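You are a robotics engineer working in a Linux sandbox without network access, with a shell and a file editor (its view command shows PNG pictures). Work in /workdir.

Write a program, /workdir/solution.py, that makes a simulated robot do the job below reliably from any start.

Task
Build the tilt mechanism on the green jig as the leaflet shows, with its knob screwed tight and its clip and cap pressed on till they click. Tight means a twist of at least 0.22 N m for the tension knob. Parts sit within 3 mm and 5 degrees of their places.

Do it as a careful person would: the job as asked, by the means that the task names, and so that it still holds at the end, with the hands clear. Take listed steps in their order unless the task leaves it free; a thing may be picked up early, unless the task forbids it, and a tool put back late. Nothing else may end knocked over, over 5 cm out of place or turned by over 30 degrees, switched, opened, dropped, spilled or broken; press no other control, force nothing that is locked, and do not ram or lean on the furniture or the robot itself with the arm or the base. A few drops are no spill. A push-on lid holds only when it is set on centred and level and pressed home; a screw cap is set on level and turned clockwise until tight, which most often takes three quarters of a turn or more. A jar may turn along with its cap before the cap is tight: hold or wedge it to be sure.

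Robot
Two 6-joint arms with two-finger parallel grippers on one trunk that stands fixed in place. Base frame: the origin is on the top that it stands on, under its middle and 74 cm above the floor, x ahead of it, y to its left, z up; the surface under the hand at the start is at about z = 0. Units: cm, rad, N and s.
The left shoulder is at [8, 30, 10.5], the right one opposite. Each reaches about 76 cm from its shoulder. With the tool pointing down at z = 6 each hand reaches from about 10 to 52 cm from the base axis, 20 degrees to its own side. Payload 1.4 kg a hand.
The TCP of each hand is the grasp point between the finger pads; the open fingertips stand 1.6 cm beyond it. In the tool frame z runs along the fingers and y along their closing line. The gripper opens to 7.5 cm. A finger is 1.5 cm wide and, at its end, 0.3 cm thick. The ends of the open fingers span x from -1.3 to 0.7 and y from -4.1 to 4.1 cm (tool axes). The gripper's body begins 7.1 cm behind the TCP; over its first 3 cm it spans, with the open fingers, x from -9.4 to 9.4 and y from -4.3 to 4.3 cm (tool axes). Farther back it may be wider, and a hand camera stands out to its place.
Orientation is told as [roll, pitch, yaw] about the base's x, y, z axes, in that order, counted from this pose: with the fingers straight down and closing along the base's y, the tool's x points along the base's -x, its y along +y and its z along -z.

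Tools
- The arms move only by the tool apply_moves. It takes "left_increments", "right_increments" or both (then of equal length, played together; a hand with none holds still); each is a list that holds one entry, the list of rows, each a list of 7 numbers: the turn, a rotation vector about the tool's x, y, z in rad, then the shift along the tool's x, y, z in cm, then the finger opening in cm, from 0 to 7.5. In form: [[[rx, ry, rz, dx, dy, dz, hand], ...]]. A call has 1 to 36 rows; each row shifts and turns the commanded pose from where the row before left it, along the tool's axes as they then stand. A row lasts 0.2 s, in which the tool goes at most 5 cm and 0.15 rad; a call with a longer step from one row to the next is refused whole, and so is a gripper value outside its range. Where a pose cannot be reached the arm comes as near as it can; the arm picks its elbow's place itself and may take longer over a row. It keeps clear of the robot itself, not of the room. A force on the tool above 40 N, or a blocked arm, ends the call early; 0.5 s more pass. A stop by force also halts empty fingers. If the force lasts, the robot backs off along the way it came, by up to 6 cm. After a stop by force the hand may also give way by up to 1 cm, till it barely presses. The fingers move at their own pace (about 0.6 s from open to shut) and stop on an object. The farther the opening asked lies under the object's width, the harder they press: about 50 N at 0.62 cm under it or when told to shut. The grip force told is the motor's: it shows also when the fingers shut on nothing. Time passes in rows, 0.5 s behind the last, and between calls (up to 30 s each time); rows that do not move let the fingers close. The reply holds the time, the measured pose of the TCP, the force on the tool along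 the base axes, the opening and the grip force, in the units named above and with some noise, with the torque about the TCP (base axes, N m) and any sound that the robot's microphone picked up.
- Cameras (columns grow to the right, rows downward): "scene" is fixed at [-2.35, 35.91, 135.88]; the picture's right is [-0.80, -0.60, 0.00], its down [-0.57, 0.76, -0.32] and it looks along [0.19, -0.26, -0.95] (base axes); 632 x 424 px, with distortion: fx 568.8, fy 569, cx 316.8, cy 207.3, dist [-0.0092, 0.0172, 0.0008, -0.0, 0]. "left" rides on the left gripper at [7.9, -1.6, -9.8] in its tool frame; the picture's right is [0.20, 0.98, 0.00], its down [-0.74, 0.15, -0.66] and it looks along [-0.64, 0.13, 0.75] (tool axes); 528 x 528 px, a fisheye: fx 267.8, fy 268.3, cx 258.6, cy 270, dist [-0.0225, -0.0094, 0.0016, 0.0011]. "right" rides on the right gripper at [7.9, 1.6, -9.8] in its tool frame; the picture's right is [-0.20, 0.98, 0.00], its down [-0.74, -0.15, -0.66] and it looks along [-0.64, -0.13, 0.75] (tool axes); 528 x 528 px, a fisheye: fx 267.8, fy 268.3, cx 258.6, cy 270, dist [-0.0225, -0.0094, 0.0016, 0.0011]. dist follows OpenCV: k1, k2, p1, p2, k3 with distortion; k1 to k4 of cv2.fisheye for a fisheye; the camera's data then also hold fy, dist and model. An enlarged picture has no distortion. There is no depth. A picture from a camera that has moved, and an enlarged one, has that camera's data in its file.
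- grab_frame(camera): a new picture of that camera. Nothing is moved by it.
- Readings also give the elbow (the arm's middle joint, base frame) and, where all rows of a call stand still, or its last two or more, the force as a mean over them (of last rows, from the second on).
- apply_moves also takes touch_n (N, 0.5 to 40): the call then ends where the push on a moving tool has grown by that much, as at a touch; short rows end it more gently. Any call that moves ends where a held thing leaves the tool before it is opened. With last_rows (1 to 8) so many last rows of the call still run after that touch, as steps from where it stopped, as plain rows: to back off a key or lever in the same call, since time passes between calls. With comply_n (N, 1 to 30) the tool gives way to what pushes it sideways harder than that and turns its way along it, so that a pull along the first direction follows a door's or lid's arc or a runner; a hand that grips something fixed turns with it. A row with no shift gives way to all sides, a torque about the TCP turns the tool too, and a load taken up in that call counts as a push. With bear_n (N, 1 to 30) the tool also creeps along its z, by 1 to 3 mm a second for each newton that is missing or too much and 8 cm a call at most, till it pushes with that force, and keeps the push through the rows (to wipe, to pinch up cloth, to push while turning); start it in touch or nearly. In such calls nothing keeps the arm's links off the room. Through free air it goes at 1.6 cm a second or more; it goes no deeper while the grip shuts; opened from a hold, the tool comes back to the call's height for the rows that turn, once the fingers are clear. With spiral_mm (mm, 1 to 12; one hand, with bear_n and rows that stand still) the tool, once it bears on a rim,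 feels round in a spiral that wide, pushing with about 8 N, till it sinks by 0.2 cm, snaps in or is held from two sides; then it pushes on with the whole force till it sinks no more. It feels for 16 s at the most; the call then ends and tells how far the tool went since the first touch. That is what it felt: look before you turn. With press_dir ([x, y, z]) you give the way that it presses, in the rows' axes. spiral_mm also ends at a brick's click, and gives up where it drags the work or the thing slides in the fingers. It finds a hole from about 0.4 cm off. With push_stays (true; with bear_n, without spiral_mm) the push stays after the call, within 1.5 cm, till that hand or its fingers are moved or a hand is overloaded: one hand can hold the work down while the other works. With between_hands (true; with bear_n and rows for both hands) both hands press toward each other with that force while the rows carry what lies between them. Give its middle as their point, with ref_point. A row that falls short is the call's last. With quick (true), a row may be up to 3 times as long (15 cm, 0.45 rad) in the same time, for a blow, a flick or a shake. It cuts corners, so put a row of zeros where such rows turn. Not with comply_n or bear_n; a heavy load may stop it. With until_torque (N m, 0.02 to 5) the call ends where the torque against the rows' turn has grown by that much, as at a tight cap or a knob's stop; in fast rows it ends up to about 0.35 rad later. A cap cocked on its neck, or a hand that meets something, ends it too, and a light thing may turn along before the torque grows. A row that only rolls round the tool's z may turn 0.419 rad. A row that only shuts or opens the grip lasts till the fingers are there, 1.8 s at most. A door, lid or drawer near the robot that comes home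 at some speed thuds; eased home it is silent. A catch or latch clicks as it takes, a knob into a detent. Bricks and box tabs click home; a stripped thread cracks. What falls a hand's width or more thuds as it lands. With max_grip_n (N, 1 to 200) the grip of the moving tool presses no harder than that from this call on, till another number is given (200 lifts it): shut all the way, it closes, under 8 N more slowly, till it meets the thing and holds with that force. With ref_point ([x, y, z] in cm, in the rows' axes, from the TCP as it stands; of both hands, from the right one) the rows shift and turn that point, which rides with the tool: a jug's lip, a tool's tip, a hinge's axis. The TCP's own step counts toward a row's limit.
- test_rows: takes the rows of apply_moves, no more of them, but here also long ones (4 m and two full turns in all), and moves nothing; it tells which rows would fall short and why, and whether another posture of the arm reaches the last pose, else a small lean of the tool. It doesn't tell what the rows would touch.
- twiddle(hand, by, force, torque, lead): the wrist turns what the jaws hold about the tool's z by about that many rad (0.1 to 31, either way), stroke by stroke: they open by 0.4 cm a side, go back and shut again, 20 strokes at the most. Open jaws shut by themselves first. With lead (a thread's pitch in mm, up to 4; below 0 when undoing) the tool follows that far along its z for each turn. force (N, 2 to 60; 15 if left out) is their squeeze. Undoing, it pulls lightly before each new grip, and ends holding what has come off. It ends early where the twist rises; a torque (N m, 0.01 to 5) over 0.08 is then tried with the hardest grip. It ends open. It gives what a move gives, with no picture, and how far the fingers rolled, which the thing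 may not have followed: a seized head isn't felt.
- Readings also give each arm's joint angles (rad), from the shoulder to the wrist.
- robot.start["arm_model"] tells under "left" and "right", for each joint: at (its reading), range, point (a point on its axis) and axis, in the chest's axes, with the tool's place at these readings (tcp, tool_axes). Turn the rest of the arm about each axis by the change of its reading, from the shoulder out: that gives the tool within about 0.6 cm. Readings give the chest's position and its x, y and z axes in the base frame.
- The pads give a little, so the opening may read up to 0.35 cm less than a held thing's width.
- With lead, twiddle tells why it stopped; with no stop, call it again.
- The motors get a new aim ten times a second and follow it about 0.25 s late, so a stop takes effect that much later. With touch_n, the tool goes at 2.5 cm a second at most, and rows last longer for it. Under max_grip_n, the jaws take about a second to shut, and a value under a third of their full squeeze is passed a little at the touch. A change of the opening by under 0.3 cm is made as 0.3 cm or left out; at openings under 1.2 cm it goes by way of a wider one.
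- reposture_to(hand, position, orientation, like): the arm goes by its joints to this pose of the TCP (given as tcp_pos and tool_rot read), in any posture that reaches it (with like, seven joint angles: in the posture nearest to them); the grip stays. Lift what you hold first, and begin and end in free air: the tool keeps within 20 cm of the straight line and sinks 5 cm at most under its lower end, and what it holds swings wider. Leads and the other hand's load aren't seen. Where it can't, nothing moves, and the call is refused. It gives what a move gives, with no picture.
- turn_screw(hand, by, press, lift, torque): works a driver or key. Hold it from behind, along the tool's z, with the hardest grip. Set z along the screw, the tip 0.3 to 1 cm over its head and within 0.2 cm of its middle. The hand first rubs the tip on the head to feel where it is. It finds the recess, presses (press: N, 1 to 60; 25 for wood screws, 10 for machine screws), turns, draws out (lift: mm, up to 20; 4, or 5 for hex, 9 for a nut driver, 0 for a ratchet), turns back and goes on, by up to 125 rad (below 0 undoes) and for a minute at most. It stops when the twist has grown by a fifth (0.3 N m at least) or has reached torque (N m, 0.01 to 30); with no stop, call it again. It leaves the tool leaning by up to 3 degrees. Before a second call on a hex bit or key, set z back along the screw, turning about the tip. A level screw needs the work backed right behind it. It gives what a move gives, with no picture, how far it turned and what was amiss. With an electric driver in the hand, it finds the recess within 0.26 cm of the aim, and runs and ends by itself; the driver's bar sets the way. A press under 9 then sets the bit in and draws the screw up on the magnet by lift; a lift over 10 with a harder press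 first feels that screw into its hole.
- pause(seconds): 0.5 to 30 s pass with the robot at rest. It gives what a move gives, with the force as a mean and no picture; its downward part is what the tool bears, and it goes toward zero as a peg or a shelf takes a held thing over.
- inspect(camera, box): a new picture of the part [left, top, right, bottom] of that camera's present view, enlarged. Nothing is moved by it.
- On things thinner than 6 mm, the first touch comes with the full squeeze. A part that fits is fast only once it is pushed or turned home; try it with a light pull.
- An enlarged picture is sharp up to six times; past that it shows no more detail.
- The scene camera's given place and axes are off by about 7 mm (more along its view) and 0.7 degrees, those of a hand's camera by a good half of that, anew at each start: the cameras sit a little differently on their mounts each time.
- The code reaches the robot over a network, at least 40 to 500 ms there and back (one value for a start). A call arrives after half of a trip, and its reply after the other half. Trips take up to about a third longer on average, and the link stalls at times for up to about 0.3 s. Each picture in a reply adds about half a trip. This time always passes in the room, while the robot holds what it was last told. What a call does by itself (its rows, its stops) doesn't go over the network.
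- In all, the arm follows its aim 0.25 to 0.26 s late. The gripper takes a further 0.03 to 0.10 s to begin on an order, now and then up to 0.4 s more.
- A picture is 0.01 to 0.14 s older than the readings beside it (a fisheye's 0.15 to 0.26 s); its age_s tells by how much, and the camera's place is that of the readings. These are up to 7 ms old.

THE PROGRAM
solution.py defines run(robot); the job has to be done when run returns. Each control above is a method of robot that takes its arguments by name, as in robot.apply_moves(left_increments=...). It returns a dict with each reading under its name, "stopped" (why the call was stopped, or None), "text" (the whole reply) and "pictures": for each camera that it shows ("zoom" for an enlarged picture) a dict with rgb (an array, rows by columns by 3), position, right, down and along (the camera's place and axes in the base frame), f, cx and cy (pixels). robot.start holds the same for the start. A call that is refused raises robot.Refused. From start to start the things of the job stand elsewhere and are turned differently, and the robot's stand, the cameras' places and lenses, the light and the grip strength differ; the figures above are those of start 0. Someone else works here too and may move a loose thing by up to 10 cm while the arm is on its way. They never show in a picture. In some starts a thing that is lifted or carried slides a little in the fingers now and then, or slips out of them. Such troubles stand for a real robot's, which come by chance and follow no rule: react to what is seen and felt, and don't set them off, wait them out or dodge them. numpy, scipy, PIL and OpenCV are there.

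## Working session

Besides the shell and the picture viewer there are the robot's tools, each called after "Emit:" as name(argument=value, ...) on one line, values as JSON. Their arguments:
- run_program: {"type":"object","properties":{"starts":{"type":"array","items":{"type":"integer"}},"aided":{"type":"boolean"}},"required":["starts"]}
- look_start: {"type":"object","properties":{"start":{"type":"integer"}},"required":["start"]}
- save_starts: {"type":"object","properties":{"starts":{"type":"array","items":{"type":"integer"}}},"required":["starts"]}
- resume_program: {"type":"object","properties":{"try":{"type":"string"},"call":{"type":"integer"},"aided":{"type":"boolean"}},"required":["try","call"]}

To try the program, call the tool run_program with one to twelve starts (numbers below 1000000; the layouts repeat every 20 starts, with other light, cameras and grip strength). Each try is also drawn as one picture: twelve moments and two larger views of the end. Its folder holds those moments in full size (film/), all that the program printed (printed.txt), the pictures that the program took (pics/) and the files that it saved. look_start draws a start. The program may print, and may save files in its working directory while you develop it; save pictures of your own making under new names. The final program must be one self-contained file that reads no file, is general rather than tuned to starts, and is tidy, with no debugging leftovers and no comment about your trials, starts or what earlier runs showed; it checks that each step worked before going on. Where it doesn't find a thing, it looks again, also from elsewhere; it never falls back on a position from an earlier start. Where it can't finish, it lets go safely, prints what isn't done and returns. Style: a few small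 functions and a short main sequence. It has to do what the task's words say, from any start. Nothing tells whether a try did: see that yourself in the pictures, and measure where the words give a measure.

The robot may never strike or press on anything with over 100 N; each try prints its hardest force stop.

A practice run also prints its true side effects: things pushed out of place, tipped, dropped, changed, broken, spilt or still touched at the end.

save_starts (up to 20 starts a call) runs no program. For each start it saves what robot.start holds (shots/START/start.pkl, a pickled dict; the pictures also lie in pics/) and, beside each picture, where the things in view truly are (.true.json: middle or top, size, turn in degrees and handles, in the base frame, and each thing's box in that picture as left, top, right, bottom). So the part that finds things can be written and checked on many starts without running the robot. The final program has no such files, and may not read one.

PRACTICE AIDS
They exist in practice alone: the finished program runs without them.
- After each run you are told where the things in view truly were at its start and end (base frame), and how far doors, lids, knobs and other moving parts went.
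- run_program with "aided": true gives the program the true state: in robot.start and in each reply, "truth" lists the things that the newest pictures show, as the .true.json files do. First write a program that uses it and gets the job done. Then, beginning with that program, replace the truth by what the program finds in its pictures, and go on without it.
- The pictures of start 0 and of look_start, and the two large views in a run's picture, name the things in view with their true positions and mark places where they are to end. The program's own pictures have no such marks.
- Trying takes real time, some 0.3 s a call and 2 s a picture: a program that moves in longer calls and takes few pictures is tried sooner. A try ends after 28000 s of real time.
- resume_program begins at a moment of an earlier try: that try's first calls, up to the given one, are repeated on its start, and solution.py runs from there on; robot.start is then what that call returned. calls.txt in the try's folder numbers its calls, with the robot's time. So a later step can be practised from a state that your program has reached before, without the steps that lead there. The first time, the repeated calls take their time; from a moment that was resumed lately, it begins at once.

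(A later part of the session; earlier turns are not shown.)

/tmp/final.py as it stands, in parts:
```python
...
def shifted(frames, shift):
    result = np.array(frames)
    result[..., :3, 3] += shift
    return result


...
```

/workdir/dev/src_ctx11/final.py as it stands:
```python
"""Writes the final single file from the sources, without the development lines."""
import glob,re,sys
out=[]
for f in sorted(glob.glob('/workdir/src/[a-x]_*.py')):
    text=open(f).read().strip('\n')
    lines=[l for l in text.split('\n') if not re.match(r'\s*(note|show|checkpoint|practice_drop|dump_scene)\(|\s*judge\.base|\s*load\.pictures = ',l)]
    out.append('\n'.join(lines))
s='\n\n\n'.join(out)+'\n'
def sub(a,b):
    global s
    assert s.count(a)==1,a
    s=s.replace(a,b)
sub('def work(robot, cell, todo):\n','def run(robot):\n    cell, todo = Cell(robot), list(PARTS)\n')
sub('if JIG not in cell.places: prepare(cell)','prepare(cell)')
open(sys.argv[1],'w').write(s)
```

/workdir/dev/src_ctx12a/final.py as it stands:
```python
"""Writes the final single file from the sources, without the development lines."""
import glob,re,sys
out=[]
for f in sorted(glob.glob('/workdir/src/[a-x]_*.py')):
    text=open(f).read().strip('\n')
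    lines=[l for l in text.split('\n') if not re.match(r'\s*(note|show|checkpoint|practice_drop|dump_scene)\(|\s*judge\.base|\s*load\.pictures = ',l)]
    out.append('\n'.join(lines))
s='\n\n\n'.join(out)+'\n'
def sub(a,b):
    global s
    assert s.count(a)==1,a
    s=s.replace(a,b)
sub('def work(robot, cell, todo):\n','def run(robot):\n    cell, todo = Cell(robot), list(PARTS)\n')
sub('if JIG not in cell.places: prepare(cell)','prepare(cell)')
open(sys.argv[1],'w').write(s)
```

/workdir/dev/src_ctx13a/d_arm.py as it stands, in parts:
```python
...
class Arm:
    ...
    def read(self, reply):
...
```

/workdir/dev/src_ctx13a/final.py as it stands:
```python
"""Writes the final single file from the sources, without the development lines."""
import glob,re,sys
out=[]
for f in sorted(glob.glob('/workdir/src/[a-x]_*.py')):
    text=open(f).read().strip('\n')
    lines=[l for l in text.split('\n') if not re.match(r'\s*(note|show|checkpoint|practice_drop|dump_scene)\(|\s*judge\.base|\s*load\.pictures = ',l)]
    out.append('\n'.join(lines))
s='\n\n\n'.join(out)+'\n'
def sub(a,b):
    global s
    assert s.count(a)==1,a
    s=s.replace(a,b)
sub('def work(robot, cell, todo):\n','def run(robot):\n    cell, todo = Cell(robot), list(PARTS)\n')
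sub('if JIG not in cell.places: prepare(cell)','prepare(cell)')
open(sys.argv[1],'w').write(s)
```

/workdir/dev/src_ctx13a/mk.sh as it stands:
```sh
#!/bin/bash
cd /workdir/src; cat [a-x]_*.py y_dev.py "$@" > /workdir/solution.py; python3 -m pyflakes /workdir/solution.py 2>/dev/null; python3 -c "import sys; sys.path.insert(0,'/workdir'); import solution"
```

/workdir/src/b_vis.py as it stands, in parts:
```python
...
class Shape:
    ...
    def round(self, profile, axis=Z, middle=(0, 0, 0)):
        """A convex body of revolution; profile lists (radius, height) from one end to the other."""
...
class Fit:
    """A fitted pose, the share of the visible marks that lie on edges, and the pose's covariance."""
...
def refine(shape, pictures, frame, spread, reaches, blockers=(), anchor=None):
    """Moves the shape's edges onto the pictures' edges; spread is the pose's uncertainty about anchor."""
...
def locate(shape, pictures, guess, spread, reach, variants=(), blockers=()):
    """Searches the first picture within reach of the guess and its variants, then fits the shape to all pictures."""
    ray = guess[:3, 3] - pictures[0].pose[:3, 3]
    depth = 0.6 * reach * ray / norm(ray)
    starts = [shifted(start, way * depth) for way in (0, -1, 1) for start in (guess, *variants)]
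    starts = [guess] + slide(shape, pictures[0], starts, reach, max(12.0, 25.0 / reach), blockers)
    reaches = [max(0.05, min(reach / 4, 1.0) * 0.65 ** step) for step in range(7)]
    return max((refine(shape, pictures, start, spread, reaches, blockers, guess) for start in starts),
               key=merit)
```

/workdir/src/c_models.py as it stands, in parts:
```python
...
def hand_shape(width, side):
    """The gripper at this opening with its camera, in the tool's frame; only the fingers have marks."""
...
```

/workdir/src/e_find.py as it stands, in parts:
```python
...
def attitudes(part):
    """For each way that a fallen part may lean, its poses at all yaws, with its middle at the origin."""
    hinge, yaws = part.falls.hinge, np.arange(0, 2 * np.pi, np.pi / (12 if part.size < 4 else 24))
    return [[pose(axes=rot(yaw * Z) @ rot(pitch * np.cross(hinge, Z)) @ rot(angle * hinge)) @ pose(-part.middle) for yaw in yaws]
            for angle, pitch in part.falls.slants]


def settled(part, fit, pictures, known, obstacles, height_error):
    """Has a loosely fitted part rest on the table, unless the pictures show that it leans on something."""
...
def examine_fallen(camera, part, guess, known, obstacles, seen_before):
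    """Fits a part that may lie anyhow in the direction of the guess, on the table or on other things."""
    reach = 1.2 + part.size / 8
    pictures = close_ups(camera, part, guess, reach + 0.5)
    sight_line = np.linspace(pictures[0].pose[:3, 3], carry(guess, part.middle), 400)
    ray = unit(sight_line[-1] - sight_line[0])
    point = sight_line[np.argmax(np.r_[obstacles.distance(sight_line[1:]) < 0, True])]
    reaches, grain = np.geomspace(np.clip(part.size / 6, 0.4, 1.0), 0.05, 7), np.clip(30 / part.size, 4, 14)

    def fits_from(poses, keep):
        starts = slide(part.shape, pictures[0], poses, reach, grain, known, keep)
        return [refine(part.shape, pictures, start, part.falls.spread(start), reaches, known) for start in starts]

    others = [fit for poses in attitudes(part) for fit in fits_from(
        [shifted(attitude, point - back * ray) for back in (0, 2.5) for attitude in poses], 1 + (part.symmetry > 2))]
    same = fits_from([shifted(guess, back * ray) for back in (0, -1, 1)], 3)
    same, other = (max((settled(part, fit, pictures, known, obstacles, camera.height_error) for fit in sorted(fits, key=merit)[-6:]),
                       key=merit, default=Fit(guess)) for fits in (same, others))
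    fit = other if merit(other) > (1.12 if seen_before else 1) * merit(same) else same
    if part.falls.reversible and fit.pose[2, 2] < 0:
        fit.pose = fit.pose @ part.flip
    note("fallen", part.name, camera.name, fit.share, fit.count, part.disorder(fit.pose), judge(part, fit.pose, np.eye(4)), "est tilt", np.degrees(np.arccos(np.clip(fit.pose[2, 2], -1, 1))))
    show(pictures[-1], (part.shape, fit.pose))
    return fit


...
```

```bash
cd /workdir; sed -n 1,55p src/d_arm.py; python3 src/final.py /workdir/solution.py; python3 -c "import solution"; wc solution.py; awk 'length>130{print FILENAME": "FNR": "length}' solution.py; awk 'length>120' solution.py | wc -l; grep -n "note\b\|judge\|show(\|checkpoint\|practice\|truth\|open(" solution.py
python3 - <<'E'
import ast,re,collections
s=open('/workdir/solution.py').read(); t=ast.parse(s)
words=collections.Counter(re.findall(r'[A-Za-z_]\w*',re.sub(r'""".*?"""','',s,flags=re.S)))
for n in ast.walk(t):
    if isinstance(n,(ast.FunctionDef,ast.ClassDef)) and words[n.name]<2: print('unused def',n.name)
    if isinstance(n,ast.Name) and isinstance(n.ctx,ast.Store) and words[n.id]<2: print('unused name',n.id,n.lineno)
    if isinstance(n,ast.Attribute) and isinstance(n.ctx,ast.Store) and words[n.attr]<2: print('unused attr',n.attr,n.lineno)
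    if isinstance(n,ast.FunctionDef):
        loads={m.id for m in ast.walk(n) if isinstance(m,ast.Name) and isinstance(m.ctx,ast.Load)}
        for m in ast.walk(n):
            if isinstance(m,ast.Name) and isinstance(m.ctx,ast.Store) and m.id not in loads and m.id!='_': print('unused local',n.name,m.id)
            if isinstance(m,ast.arg) and m.arg not in loads and m.arg not in('self','_'): print('unused arg',n.name,m.arg)
        if n.end_lineno-n.lineno>30: print('long',n.name,n.end_lineno-n.lineno)
E
```

```text
# ---------------------------------------------------------------- arms

FLAW_SPREAD = np.r_[[0.04] * 6, 1e-4, [7e-4] * 3, [2e-3] * 2, [0.007] * 3, [0.6] * 3, 0.002, 0.002, 0.02, 1.5, 1.5, 0.1]
VIEW_SPREAD = np.r_[[0.004] * 3, [0.1] * 3]
TOUCH = 12.0
SHORTFALL = re.compile(r"out of reach.*?row (\d+).*?short by ([\d.]+) cm and ([\d.]+) rad")


class Chain:
    """An arm's nominal kinematics in the base frame, for many postures at once."""

    def __init__(self, model, chest):
        used = np.any(model["axis"], axis=1)
        self.rest, self.limits = np.array(model["at"])[used], np.array(model["range"])[used]
        self.points = carry(chest, np.array(model["point"])[used])
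        self.axes = np.array(model["axis"])[used] @ chest[:3, :3].T
        self.axes /= norm(self.axes, axis=1, keepdims=True)
        self.tool = chest @ pose(model["tcp"], squared(model["tool_axes"]))
        self.twists = np.zeros((6, 4, 4))
        for twist, point, axis in zip(self.twists, self.points, self.axes):
            twist[:3, :3], twist[:3, 3] = np.cross(np.eye(3), axis), np.cross(point, axis)

    def links(self, joints):
        """The points on the joints' axes, these axes, and the tool's pose."""
        angles = (joints - self.rest)[..., None, None]
        turns = np.eye(4) + np.sin(angles) * self.twists + (1 - np.cos(angles)) * (self.twists @ self.twists)
        for joint in range(1, 6):
            turns[..., joint, :, :] = turns[..., joint - 1, :, :] @ turns[..., joint, :, :]
        points = (turns[..., :3, :3] @ self.points[..., None])[..., 0] + turns[..., :3, 3]
        return points, (turns[..., :3, :3] @ self.axes[..., None])[..., 0], turns[..., 5, :, :] @ self.tool

    def forward(self, joints):
        """The tool's pose, and for each joint how it turns and shifts the tool."""
        points, axes, tool = self.links(joints)
        return tool, np.concatenate([axes, np.cross(axes, tool[..., None, :3, 3] - points)], axis=-1)

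    def solve(self, goals, joints, forward=None):
        """Joint angles for these poses, and how far they stay inside their limits (-1 if there are none)."""
        weights = np.r_[[20.0] * 3, [1.0] * 3]
        for _ in range(25):
            tool, rates = (forward or self.forward)(joints)
            miss, rates = gap(tool, goals) * weights, rates * weights
            if np.abs(miss).max() < 1e-3:
                break
            step = np.linalg.solve(rates @ np.swapaxes(rates, -1, -2) + np.eye(6), rates @ miss[..., None])[..., 0]
            joints = joints + step / np.maximum(1, np.abs(step).max(axis=-1, keepdims=True) / 0.4)
        slack = np.minimum(joints - self.limits[:, 0], self.limits[:, 1] - joints).min(axis=-1)
        return joints, np.where(norm(miss, axis=-1) < 0.02, slack, -1.0)

    def seeds(self, goals):
        """Rough joint angles for these poses of the base frame."""
        wrist = carry(inv(self.tool), self.points[5])
        out = goals[..., :3, :3] @ wrist + goals[..., :3, 3] - self.points[0]
        bearing = np.arctan2(out[..., 1], out[..., 0])
        yaw = np.arctan2(-goals[..., 0, 1], goals[..., 1, 1])
  2076  12578 101053 solution.py
solution.py: 1117: 133
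51
1839:    """Offsets at which to try the part, first along the line of sight, which the camera judges least well."""
long refine 31
unused arg hand_shape side
long search 34
unused def run
```

```bash
cd /workdir; sed -n 1117p solution.py; grep -n "hand_shape(" src/*.py
```

```text
    same, other = (max((settled(part, fit, pictures, known, obstacles, camera.height_error) for fit in sorted(fits, key=merit)[-6:]),
src/c_models.py:14:def hand_shape(width, side):
src/d_arm.py:110:        return np.min([hand_shape(6.0, self.side).distance(upper).min(axis=0) - 4.0,
src/d_arm.py:136:        hand = (hand_shape(round(self.width, 1), self.side), tool)
src/f_plan.py:15:    return [(hand_shape(round(min(width, 7.5), 1), arm.side), np.eye(4)), (camera_shape(arm.side), np.eye(4))]
src/g_cell.py:211:        fit = locate(hand_shape(round(arm.width, 2), arm.side), pictures, np.eye(4), [0.007] * 3 + [0.8] * 3, 1.6)
```

```bash
cd /workdir; PYTHONPATH=dev python3 - <<'E'
from ed import *
sub('c_models.py','''def hand_shape(width, side):
    """The gripper at this opening with its camera, in the tool's frame; only the fingers have marks."""''','''def hand_shape(width):
    """The gripper at this opening, in the tool's frame; only the fingers have marks."""''')
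sub('d_arm.py','hand_shape(6.0, self.side)','hand_shape(6.0)')
sub('d_arm.py','hand_shape(round(self.width, 1), self.side)','hand_shape(round(self.width, 1))')
sub('f_plan.py','hand_shape(round(min(width, 7.5), 1), arm.side)','hand_shape(round(min(width, 7.5), 1))')
sub('g_cell.py','hand_shape(round(arm.width, 2), arm.side)','hand_shape(round(arm.width, 2))')
sub('e_find.py','''    others = [fit for poses in attitudes(part) for fit in fits_from(
        [shifted(attitude, point - back * ray) for back in (0, 2.5) for attitude in poses], 1 + (part.symmetry > 2))]
    same = fits_from([shifted(guess, back * ray) for back in (0, -1, 1)], 3)
    same, other = (max((settled(part, fit, pictures, known, obstacles, camera.height_error) for fit in sorted(fits, key=merit)[-6:]),
                       key=merit, default=Fit(guess)) for fits in (same, others))
''','''    def best_of(fits):
        fits = [settled(part, fit, pictures, known, obstacles, camera.height_error) for fit in sorted(fits, key=merit)[-6:]]
        return max(fits, key=merit, default=Fit(guess))

    groups = [[shifted(attitude, point - back * ray) for back in (0, 2.5) for attitude in poses] for poses in attitudes(part)]
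    other = best_of(fit for poses in groups for fit in fits_from(poses, 1 + (part.symmetry > 2)))
    same = best_of(fits_from([shifted(guess, back * ray) for back in (0, -1, 1)], 3))
''')
sub('b_vis.py','''    return max((refine(shape, pictures, start, spread, reaches, blockers, guess) for start in starts),
               key=merit)''','''    return max((refine(shape, pictures, start, spread, reaches, blockers, guess) for start in starts), key=merit)''')
E
sed -i 's/hand_shape(c\[.hand.\]\[0\],c\[.hand.\]\[1\])/hand_shape(c["hand"][0])/' dev/kc.py; cd src; ./mk.sh z_all.py; cd ../dev; python3 k40.py | tail -1; cd ..; python3 src/final.py /workdir/solution.py; python3 -c "import solution"; cp solution.py dev/final_a.py
```

```text
0.9480182593422276 132.72255630791187 34.87313599453783 [ 4.49 -2.99  3.93]
```

Emit:
run_program(starts=[300,301,302,303,304,305,306,307,308,309])

```text
start 300: the program ran to its end; ended at 1057 s after 814 calls; force stops 0; side effects: none; picture: runs/046_start300/film.png
truly, at the start (base frame, cm): rubber stop middle [30.2, 16.3, 0.7], turned -146.0 degrees; height lever middle [27.5, 36.7, 0.7], turned -161.0 degrees; rocker housing middle [49.9, 32.4, 2.6], turned 78.0 degrees; pivot pin middle [34.2, -20.2, 2.6], turned -101.0 degrees; spring cup middle [21.8, -9.9, 0.6], turned -140.0 degrees; tension spring middle [9.6, -15.9, 2.0], turned -120.0 degrees; thrust disc middle [27.1, -36.6, 0.5], turned -142.0 degrees; pin clip middle [33.4, -24.9, 3.8], turned -101.0 degrees; tension knob middle [47.5, -23.8, 1.5], turned 35.0 degrees; knob cap middle [22.3, -1.3, 0.9], turned 166.0 degrees; pin rest middle [33.9, -22.6, 1.4], turned -101.0 degrees; mounting plate middle [41.4, -2.0, 6.6], turned -90.0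 degrees; stock box middle [69.9, 45.0, 4.5], turned -87.0 degrees; stock box middle [68.9, -48.0, 5.0], turned -92.0 degrees; tilt mechanism leaflet middle [65.0, -2.6, 13.3], turned -92.0 degrees
truly, at the end (base frame, cm): height lever middle [36.0, 1.9, 2.0], turned -90.0 degrees; rocker housing middle [41.4, -1.9, 5.4], turned -90.0 degrees; pivot pin middle [41.6, -2.5, 3.9], turned -90.0 degrees; spring cup middle [41.5, -8.3, 6.0], turned -126.0 degrees; tension spring middle [41.5, -8.2, 7.7], turned -135.0 degrees; thrust disc middle [41.5, -8.3, 10.1], turned -53.0 degrees; pin clip middle [45.3, -2.6, 4.1], turned -90.0 degrees; tension knob middle [41.5, -8.3, 12.1], turned 62.0 degrees; knob cap middle [41.5, -8.3, 13.7], turned 151.0 degrees; pin rest middle [33.9, -22.6, 1.4], turned -101.0 degrees

start 301: the program ran to its end; ended at 1000 s after 850 calls; force stops 0; side effects: none; picture: runs/046_start301/film.png
truly, at the start (base frame, cm): rubber stop middle [22.2, 30.6, 0.7], turned 83.0 degrees; height lever middle [46.3, 47.8, 0.7], turned -12.0 degrees; rocker housing middle [39.7, 30.4, 2.6], turned -6.0 degrees; pivot pin middle [33.0, -13.9, 2.6], turned -113.0 degrees; spring cup middle [20.6, 4.0, 0.6], turned -25.0 degrees; tension spring middle [50.9, -10.3, 2.0], turned -3.0 degrees; thrust disc middle [43.4, -8.0, 0.5], turned -2.0 degrees; pin clip middle [31.2, -18.4, 3.8], turned -113.0 degrees; tension knob middle [55.6, -17.5, 1.5], turned 64.0 degrees; knob cap middle [27.1, 15.0, 0.9], turned 81.0 degrees; pin rest middle [32.2, -16.2, 1.4], turned -113.0 degrees; mounting plate middle [41.4, 8.0, 6.6], turned -90.0 degrees; stock box middle [68.9, -38.0, 5.0], turned -92.0 degrees; tilt mechanism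 leaflet middle [66.7, 10.1, 13.3], turned -91.0 degrees; stock box middle [69.9, 55.0, 4.5], turned -87.0 degrees
truly, at the end (base frame, cm): height lever middle [35.9, 12.0, 2.0], turned -90.0 degrees; rocker housing middle [41.5, 8.0, 5.4], turned -90.0 degrees; pivot pin middle [41.6, 7.4, 3.9], turned -91.0 degrees; spring cup middle [41.4, 1.7, 6.0], turned -10.0 degrees; tension spring middle [41.4, 1.7, 7.7], turned -2.0 degrees; thrust disc middle [41.5, 1.8, 10.1], turned 14.0 degrees; pin clip middle [45.3, 7.4, 4.1], turned -91.0 degrees; tension knob middle [41.5, 1.7, 12.1], turned 61.0 degrees; knob cap middle [41.5, 1.7, 13.7], turned 67.0 degrees

start 302: the program ran to its end; ended at 1145 s after 967 calls; force stops 0; side effects: none; picture: runs/046_start302/film.png
truly, at the start (base frame, cm): rubber stop middle [41.9, 25.4, 0.7], turned 79.0 degrees; height lever middle [37.0, 49.8, 0.7], turned 147.0 degrees; rocker housing middle [33.2, 32.7, 2.6], turned 7.0 degrees; pivot pin middle [25.0, -1.7, 2.6], turned -102.0 degrees; spring cup middle [47.9, -9.5, 0.6], turned 15.0 degrees; tension spring middle [38.2, -15.2, 2.0], turned 67.0 degrees; thrust disc middle [56.1, -19.6, 0.5], turned -110.0 degrees; pin clip middle [24.1, -6.4, 3.8], turned -102.0 degrees; tension knob middle [40.7, -28.7, 1.5], turned 121.0 degrees; knob cap middle [55.7, 40.1, 0.9], turned 6.0 degrees; mounting plate middle [41.4, 8.0, 6.6], turned -90.0 degrees; stock box middle [68.9, -38.0, 5.0], turned -92.0 degrees; pin rest middle [24.6, -4.1, 1.4], turned -102.0 degrees; tilt mechanism leaflet middle [63.6, 6.0, 13.3], turned -87.0 degrees; stock box middle [69.9, 55.0, 4.5], turned -87.0 degrees
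truly, at the end (base frame, cm): height lever middle [36.0, 12.0, 2.0], turned -90.0 degrees; rocker housing middle [41.4, 8.0, 5.4], turned -90.0 degrees; pivot pin middle [41.5, 7.4, 3.9], turned -90.0 degrees; spring cup middle [41.4, 1.8, 6.0], turned 29.0 degrees; tension spring middle [41.4, 1.9, 7.7], turned 158.0 degrees; thrust disc middle [41.4, 1.8, 10.1], turned -112.0 degrees; pin clip middle [45.2, 7.5, 4.1], turned -90.0 degrees; tension knob middle [41.4, 1.8, 12.1], turned 151.0 degrees; knob cap middle [41.4, 1.8, 13.7], turned -55.0 degrees
Trying again: the height lever has slipped out of the fingers.
Trying again: the height lever isn't between the fingers.
Trying again: the tension spring has slipped out of the fingers.

start 303: the program ran to its end; ended at 1160 s after 849 calls; force stops 0; side effects: none; picture: runs/046_start303/film.png
truly, at the start (base frame, cm): rubber stop middle [28.4, 2.9, 0.7], turned -34.0 degrees; height lever middle [30.0, 39.6, 0.7], turned 51.0 degrees; rocker housing middle [49.0, 31.4, 2.6], turned 63.0 degrees; pivot pin middle [36.7, -9.7, 2.6], turned -111.0 degrees; spring cup middle [17.9, -9.7, 0.6], turned -97.0 degrees; tension spring middle [52.4, -10.0, 2.0], turned 134.0 degrees; thrust disc middle [30.1, -22.6, 0.5], turned -167.0 degrees; pin clip middle [35.2, -14.3, 3.8], turned -111.0 degrees; tension knob middle [20.6, 6.1, 1.5], turned 1.0 degrees; knob cap middle [30.7, 24.0, 0.9], turned 63.0 degrees; pin rest middle [36.0, -12.0, 1.4], turned -111.0 degrees; mounting plate middle [41.4, 8.0, 6.6], turned -90.0 degrees; stock box middle [68.9, -38.0, 5.0], turned -92.0 degrees; tilt mechanism leaflet middle [66.8, 8.0, 13.3], turned -90.0 degrees; stock box middle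 [69.9, 55.0, 4.5], turned -87.0 degrees
truly, at the end (base frame, cm): height lever middle [36.0, 12.0, 2.0], turned -90.0 degrees; rocker housing middle [41.4, 8.0, 5.4], turned -91.0 degrees; pivot pin middle [41.5, 7.4, 3.9], turned -90.0 degrees; spring cup middle [41.4, 1.8, 6.0], turned -66.0 degrees; tension spring middle [41.4, 1.7, 7.7], turned 149.0 degrees; thrust disc middle [41.4, 1.8, 10.1], turned -121.0 degrees; pin clip middle [45.2, 7.5, 4.1], turned -91.0 degrees; tension knob middle [41.4, 1.8, 12.1], turned -71.0 degrees; knob cap middle [41.4, 1.8, 13.7], turned 5.0 degrees

start 304: the program ran to its end; ended at 974 s after 842 calls; force stops 0; side effects: none; picture: runs/046_start304/film.png
truly, at the start (base frame, cm): rubber stop middle [51.5, 12.7, 0.7], turned 0.0 degrees; height lever middle [30.2, 36.5, 0.7], turned -77.0 degrees; rocker housing middle [32.1, 19.7, 2.6], turned 32.0 degrees; pivot pin middle [41.3, -22.5, 2.6], turned -103.0 degrees; spring cup middle [26.7, -32.5, 0.6], turned 111.0 degrees; tension spring middle [42.5, -44.1, 2.0], turned -52.0 degrees; thrust disc middle [52.7, -26.6, 0.5], turned -162.0 degrees; pin clip middle [40.3, -27.3, 3.8], turned -103.0 degrees; tension knob middle [25.0, -6.0, 1.5], turned -87.0 degrees; knob cap middle [47.2, 17.5, 0.9], turned -38.0 degrees; pin rest middle [40.8, -24.9, 1.4], turned -103.0 degrees; mounting plate middle [41.4, -2.0, 6.6], turned -90.0 degrees; stock box middle [69.9, 45.0, 4.5], turned -87.0 degrees; stock box middle [68.9, -48.0, 5.0], turned -92.0 degrees; tilt mechanism leaflet middle [66.8, -2.0, 13.3], turned -90.0 degrees
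truly, at the end (base frame, cm): height lever middle [36.1, 1.9, 2.0], turned -90.0 degrees; rocker housing middle [41.5, -2.0, 5.4], turned -90.0 degrees; pivot pin middle [41.6, -2.6, 3.9], turned -90.0 degrees; spring cup middle [41.5, -8.3, 6.0], turned -174.0 degrees; tension spring middle [41.4, -8.4, 7.7], turned -13.0 degrees; thrust disc middle [41.5, -8.3, 10.1], turned -149.0 degrees; pin clip middle [45.3, -2.6, 4.1], turned -90.0 degrees; tension knob middle [41.4, -8.2, 12.1], turned -118.0 degrees; knob cap middle [41.4, -8.2, 13.7], turned -82.0 degrees; pin rest middle [40.8, -25.0, 1.4], turned -103.0 degrees
Trying again: the rubber stop is no longer under the hand.

start 305: the program ran to its end; ended at 1170 s after 832 calls; force stops 0; side effects: none; picture: runs/046_start305/film.png
truly, at the start (base frame, cm): rubber stop middle [29.2, 19.1, 0.7], turned -41.0 degrees; height lever middle [41.5, 44.1, 0.7], turned -74.0 degrees; rocker housing middle [21.9, 26.5, 2.6], turned 86.0 degrees; pivot pin middle [39.4, -3.9, 2.6], turned -91.0 degrees; spring cup middle [48.3, -10.1, 0.6], turned 8.0 degrees; tension spring middle [27.7, -8.0, 2.0], turned -85.0 degrees; thrust disc middle [28.2, -30.7, 0.5], turned 8.0 degrees; pin clip middle [39.4, -8.7, 3.8], turned -91.0 degrees; tension knob middle [21.9, -2.1, 1.5], turned 91.0 degrees; knob cap middle [43.1, 32.3, 0.9], turned -33.0 degrees; mounting plate middle [41.4, 13.0, 6.6], turned -90.0 degrees; tilt mechanism leaflet middle [63.6, 26.1, 13.3], turned -86.0 degrees; pin rest middle [39.5, -6.3, 1.4], turned -91.0 degrees; stock box middle [68.9, -33.0, 5.0], turned -92.0 degrees; stock box middle [69.9, 60.0, 4.5], turned -87.0 degrees
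truly, at the end (base frame, cm): height lever middle [36.1, 17.0, 2.0], turned -90.0 degrees; rocker housing middle [41.5, 13.0, 5.4], turned -90.0 degrees; pivot pin middle [41.6, 12.4, 3.9], turned -90.0 degrees; spring cup middle [41.5, 6.8, 6.0], turned 23.0 degrees; tension spring middle [41.5, 6.9, 7.7], turned -37.0 degrees; thrust disc middle [41.5, 6.7, 10.1], turned 86.0 degrees; pin clip middle [45.3, 12.4, 4.1], turned -91.0 degrees; tension knob middle [41.5, 6.7, 12.1], turned 57.0 degrees; knob cap middle [41.5, 6.7, 13.7], turned -34.0 degrees

start 306: the program ran to its end; ended at 1250 s after 925 calls; force stops 0; side effects: none; picture: runs/046_start306/film.png
truly, at the start (base frame, cm): rubber stop middle [22.2, 9.6, 0.7], turned 127.0 degrees; height lever middle [52.6, 48.8, 0.7], turned -148.0 degrees; rocker housing middle [44.7, 32.3, 2.6], turned 164.0 degrees; pivot pin middle [34.5, -10.1, 2.6], turned -76.0 degrees; spring cup middle [15.0, -2.2, 0.6], turned -149.0 degrees; tension spring middle [43.0, -23.4, 2.0], turned 15.0 degrees; thrust disc middle [24.8, -31.0, 0.5], turned -169.0 degrees; pin clip middle [35.8, -14.8, 3.8], turned -76.0 degrees; tension knob middle [42.2, -33.3, 1.5], turned 119.0 degrees; knob cap middle [23.5, 24.5, 0.9], turned -125.0 degrees; pin rest middle [35.2, -12.4, 1.4], turned -76.0 degrees; mounting plate middle [41.4, 8.0, 6.6], turned -90.0 degrees; stock box middle [68.9, -38.0, 5.0], turned -92.0 degrees; tilt mechanism leaflet middle [66.2, 5.8, 13.3], turned -91.0 degrees; stock box middle [69.9, 55.0, 4.5], turned -87.0 degrees
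truly, at the end (base frame, cm): height lever middle [36.0, 12.0, 2.0], turned -90.0 degrees; rocker housing middle [41.4, 8.1, 5.4], turned -90.0 degrees; pivot pin middle [41.6, 7.4, 3.9], turned -90.0 degrees; spring cup middle [41.4, 1.7, 6.0], turned -118.0 degrees; tension spring middle [41.3, 1.7, 7.7], turned 45.0 degrees; thrust disc middle [41.5, 1.7, 10.1], turned -94.0 degrees; pin clip middle [45.3, 7.4, 4.1], turned -90.0 degrees; tension knob middle [41.4, 1.7, 12.1], turned 149.0 degrees; knob cap middle [41.4, 1.7, 13.7], turned -153.0 degrees
Trying again: the rubber stop is no longer under the hand.

start 307: the program ran to its end; ended at 1091 s after 832 calls; force stops 0; side effects: none; picture: runs/046_start307/film.png
truly, at the start (base frame, cm): rubber stop middle [24.9, 17.1, 0.7], turned 97.0 degrees; height lever middle [32.2, 27.4, 0.7], turned 171.0 degrees; rocker housing middle [43.5, 25.8, 2.6], turned -107.0 degrees; pivot pin middle [39.6, -19.9, 2.6], turned -77.0 degrees; spring cup middle [23.6, -28.8, 0.6], turned 15.0 degrees; tension spring middle [50.0, -19.8, 2.0], turned -150.0 degrees; thrust disc middle [32.4, -38.0, 0.5], turned 1.0 degrees; pin clip middle [40.8, -24.6, 3.8], turned -77.0 degrees; tension knob middle [23.1, 1.1, 1.5], turned 161.0 degrees; knob cap middle [16.5, 28.2, 0.9], turned 89.0 degrees; pin rest middle [40.3, -22.3, 1.4], turned -77.0 degrees; mounting plate middle [41.4, -2.0, 6.6], turned -90.0 degrees; stock box middle [69.9, 45.0, 4.5], turned -87.0 degrees; stock box middle [68.9, -48.0, 5.0], turned -92.0 degrees; tilt mechanism leaflet middle [66.8, -2.0, 13.3], turned -90.0 degrees
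truly, at the end (base frame, cm): height lever middle [36.0, 1.9, 2.0], turned -90.0 degrees; rocker housing middle [41.5, -1.9, 5.4], turned -90.0 degrees; pivot pin middle [41.6, -2.5, 3.9], turned -91.0 degrees; spring cup middle [41.5, -8.2, 6.0], turned 90.0 degrees; tension spring middle [41.6, -8.2, 7.7], turned -136.0 degrees; thrust disc middle [41.5, -8.3, 10.1], turned 45.0 degrees; pin clip middle [45.3, -2.6, 4.1], turned -88.0 degrees; tension knob middle [41.5, -8.3, 12.1], turned 150.0 degrees; knob cap middle [41.5, -8.3, 13.7], turned 61.0 degrees

start 308: the program ran to its end; ended at 1122 s after 842 calls; force stops 0; side effects: none; picture: runs/046_start308/film.png
truly, at the start (base frame, cm): rubber stop middle [31.5, 45.5, 0.7], turned 108.0 degrees; height lever middle [48.4, 39.8, 0.7], turned 151.0 degrees; rocker housing middle [20.9, 11.5, 2.6], turned 123.0 degrees; pivot pin middle [27.9, -3.6, 2.6], turned -84.0 degrees; spring cup middle [15.3, -11.7, 0.6], turned 29.0 degrees; tension spring middle [46.8, -13.2, 2.0], turned 16.0 degrees; thrust disc middle [24.0, -17.8, 0.5], turned -147.0 degrees; pin clip middle [28.6, -8.4, 3.8], turned -84.0 degrees; tension knob middle [39.1, -13.7, 1.5], turned -106.0 degrees; knob cap middle [53.2, 23.9, 0.9], turned 95.0 degrees; mounting plate middle [41.4, 13.0, 6.6], turned -90.0 degrees; pin rest middle [28.3, -6.0, 1.4], turned -84.0 degrees; stock box middle [68.9, -33.0, 5.0], turned -92.0 degrees; tilt mechanism leaflet middle [66.8, 13.0, 13.3], turned -90.0 degrees; stock box middle [69.9, 60.0, 4.5], turned -87.0 degrees
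truly, at the end (base frame, cm): height lever middle [35.9, 16.9, 2.0], turned -90.0 degrees; rocker housing middle [41.4, 13.1, 5.4], turned -90.0 degrees; pivot pin middle [41.6, 12.5, 3.9], turned -90.0 degrees; spring cup middle [41.5, 6.8, 6.0], turned 76.0 degrees; tension spring middle [41.5, 6.7, 7.7], turned 45.0 degrees; thrust disc middle [41.4, 6.8, 10.1], turned -102.0 degrees; pin clip middle [45.3, 12.5, 4.1], turned -90.0 degrees; tension knob middle [41.5, 6.8, 12.1], turned -116.0 degrees; knob cap middle [41.5, 6.8, 13.7], turned 81.0 degrees
Trying again: the rubber stop is no longer under the hand.

start 309: the program ran to its end; ended at 1618 s after 1007 calls; force stops 0; side effects: none; picture: runs/046_start309/film.png
truly, at the start (base frame, cm): rubber stop middle [36.2, -2.4, 0.7], turned -17.0 degrees; height lever middle [40.5, 52.8, 0.7], turned 143.0 degrees; rocker housing middle [40.1, 31.4, 2.6], turned -5.0 degrees; pivot pin middle [27.1, -2.1, 2.6], turned -118.0 degrees; tension spring middle [27.4, -23.9, 2.0], turned 164.0 degrees; thrust disc middle [41.9, -14.5, 0.5], turned 124.0 degrees; pin clip middle [25.0, -6.4, 3.8], turned -118.0 degrees; tension knob middle [50.9, -19.7, 1.5], turned 88.0 degrees; knob cap middle [18.4, 35.2, 0.9], turned 106.0 degrees; mounting plate middle [41.4, 13.0, 6.6], turned -90.0 degrees; tilt mechanism leaflet middle [65.0, 18.3, 13.3], turned -92.0 degrees; stock box middle [68.9, -33.0, 5.0], turned -92.0 degrees; pin rest middle [26.1, -4.3, 1.4], turned -118.0 degrees; stock box middle [69.9, 60.0, 4.5], turned -87.0 degrees
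truly, at the end (base frame, cm): height lever middle [36.0, 17.0, 2.0], turned -90.0 degrees; rocker housing middle [41.4, 13.1, 5.4], turned -90.0 degrees; pivot pin middle [41.5, 12.5, 3.9], turned -90.0 degrees; spring cup middle [41.4, 6.8, 6.0], turned 89.0 degrees; tension spring middle [41.4, 6.9, 7.7], turned -166.0 degrees; thrust disc middle [41.4, 6.8, 10.1], turned 124.0 degrees; pin clip middle [45.2, 12.5, 4.1], turned -90.0 degrees; tension knob middle [41.4, 6.8, 12.1], turned 104.0 degrees; knob cap middle [41.4, 6.8, 13.7], turned -59.0 degrees
```

```bash
cd /workdir/runs; ls 046_start304 046_start304/film; ls 046_start304/pics | wc -l; sed -n '1,3p;100,140p' 046_start304/calls.txt | cut -c1-100 | tr '\n' ';'; echo; ls 046_start304/pics | grep png | sed -n '40,75p' | tr '\n' ' '; cd /workdir; python3 - <<'E'
import cv2,numpy as np,glob
ims=[]
for s in range(300,310):
    im=cv2.imread(f'runs/046_start{s}/film.png'); t=im[400:600,960:1280]; t=cv2.resize(t[10:170,40:260],None,fx=1.45,fy=1.45,interpolation=cv2.INTER_CUBIC); cv2.putText(t,str(s),(5,225),0,0.7,(0,255,255),2); ims.append(t)
ims+= [np.zeros_like(ims[0])]*2
cv2.imwrite('pics/a.png',np.vstack([np.hstack(ims[i:i+4]) for i in (0,4,8)]))
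E
```

```text
046_start304:
calls.txt
film
film.png
pics
printed.txt
solution.py

046_start304/film:
00_0s.png
01_17s.png
02_60s.png
03_112s.png
04_174s.png
05_257s.png
06_390s.png
07_459s.png
08_552s.png
09_646s.png
10_822s.png
11_974s.png
378
1 4.6 s apply_moves;2 9.2 s apply_moves;3 10.2 s pause;100 122.7 s pause;101 122.7 s grab_frame;102 123.8 s test_rows;103 123.8 s test_rows;104 124.8 s apply_moves;105 131.8 s apply_moves;106 132.8 s pause;107 132.8 s inspect;108 134.3 s apply_moves;109 135.4 s pause;110 135.4 s inspect;111 137.2 s apply_moves;112 138.1 s test_rows;113 138.2 s test_rows;114 138.9 s apply_moves;115 140.1 s apply_moves;116 141.1 s pause;117 141.2 s inspect;118 142.6 s grab_frame;119 142.8 s inspect;120 145.3 s test_rows;121 145.3 s test_rows;122 146.1 s apply_moves;123 147.6 s apply_moves;124 148.7 s pause;125 148.7 s inspect;126 151.4 s apply_moves;127 152.5 s pause;128 152.5 s inspect;129 153.7 s apply_moves;130 154.4 s apply_moves;131 155.2 s apply_moves;132 156.2 s pause;133 156.2 s inspect;134 158.5 s apply_moves;135 159.6 s pause;136 160.5 s apply_moves;137 161.6 s pause;138 161.6 s inspect;139 164.4 s apply_moves;140 165.3 s apply_moves;
055_zoom.png 056_right.png 061_left.png 065_left.png 069_left.png 073_left.png 076_left.png 080_left.png 084_left.png 091_right.png 095_right.png 099_right.png 102_right.png 106_right.png 110_right.png 113_right.png 117_scene.png 124_zoom.png 127_zoom.png 135_zoom.png 136_left.png 137_zoom.png 144_zoom.png 147_zoom.png 153_zoom.png 158_zoom.png 163_left.png 164_zoom.png 167_left.png 168_zoom.png 181_left.png 182_zoom.png 188_zoom.png 191_scene.png 197_zoom.png 198_left.png 
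```

View /workdir/pics/a.png

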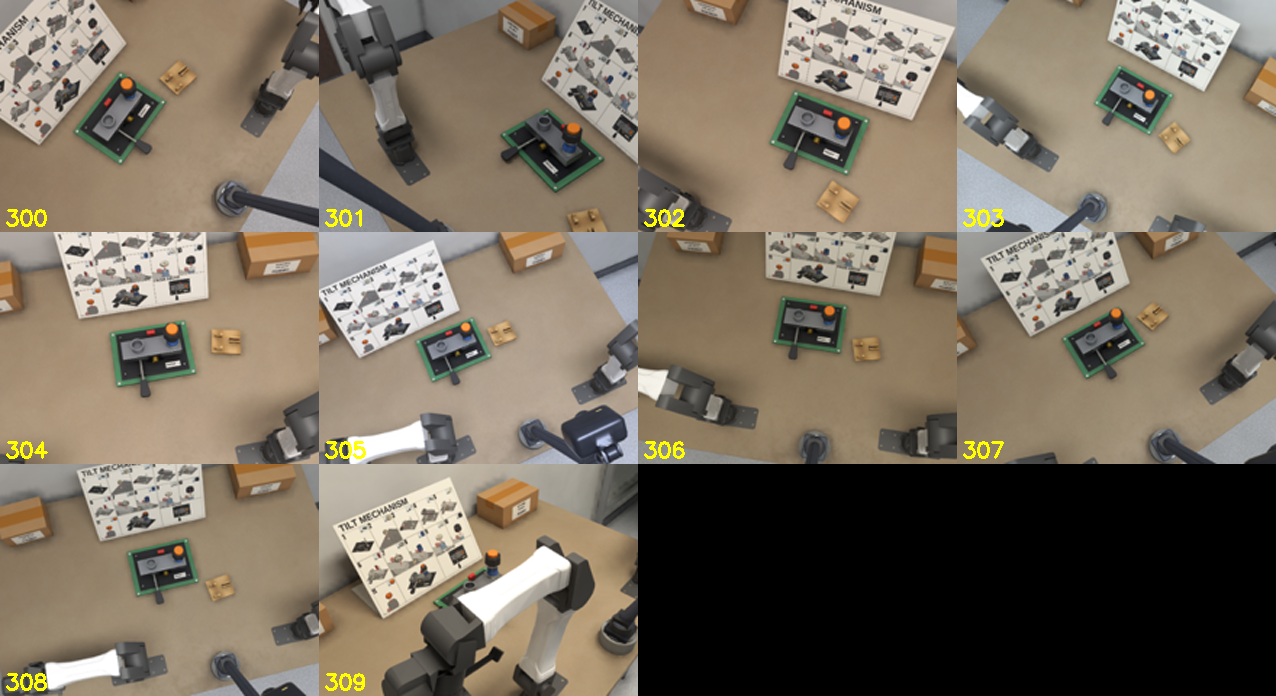

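```bash
cd /workdir; python3 - <<'E'
import cv2,numpy as np,glob,re
rows=[]
for s in (304,306,308):
    fs=sorted(glob.glob(f'runs/046_start{s}/pics/*.png'),key=lambda f:int(f.split('/')[-1].split('_')[0]))
    i=[k for k,f in enumerate(fs) if 'scene' in f and int(f.split('/')[-1].split('_')[0])>90][0]
    row=[]
    for f in fs[i+1:i+7]:
        t=cv2.resize(cv2.imread(f),(210,210)); cv2.putText(t,f'{s} '+f.split('/')[-1][:-4],(3,14),0,0.5,(0,255,255),1); row.append(t)
    rows.append(np.hstack(row))
cv2.imwrite('pics/a.png',np.vstack(rows))
E
```

```text
(no output)
```

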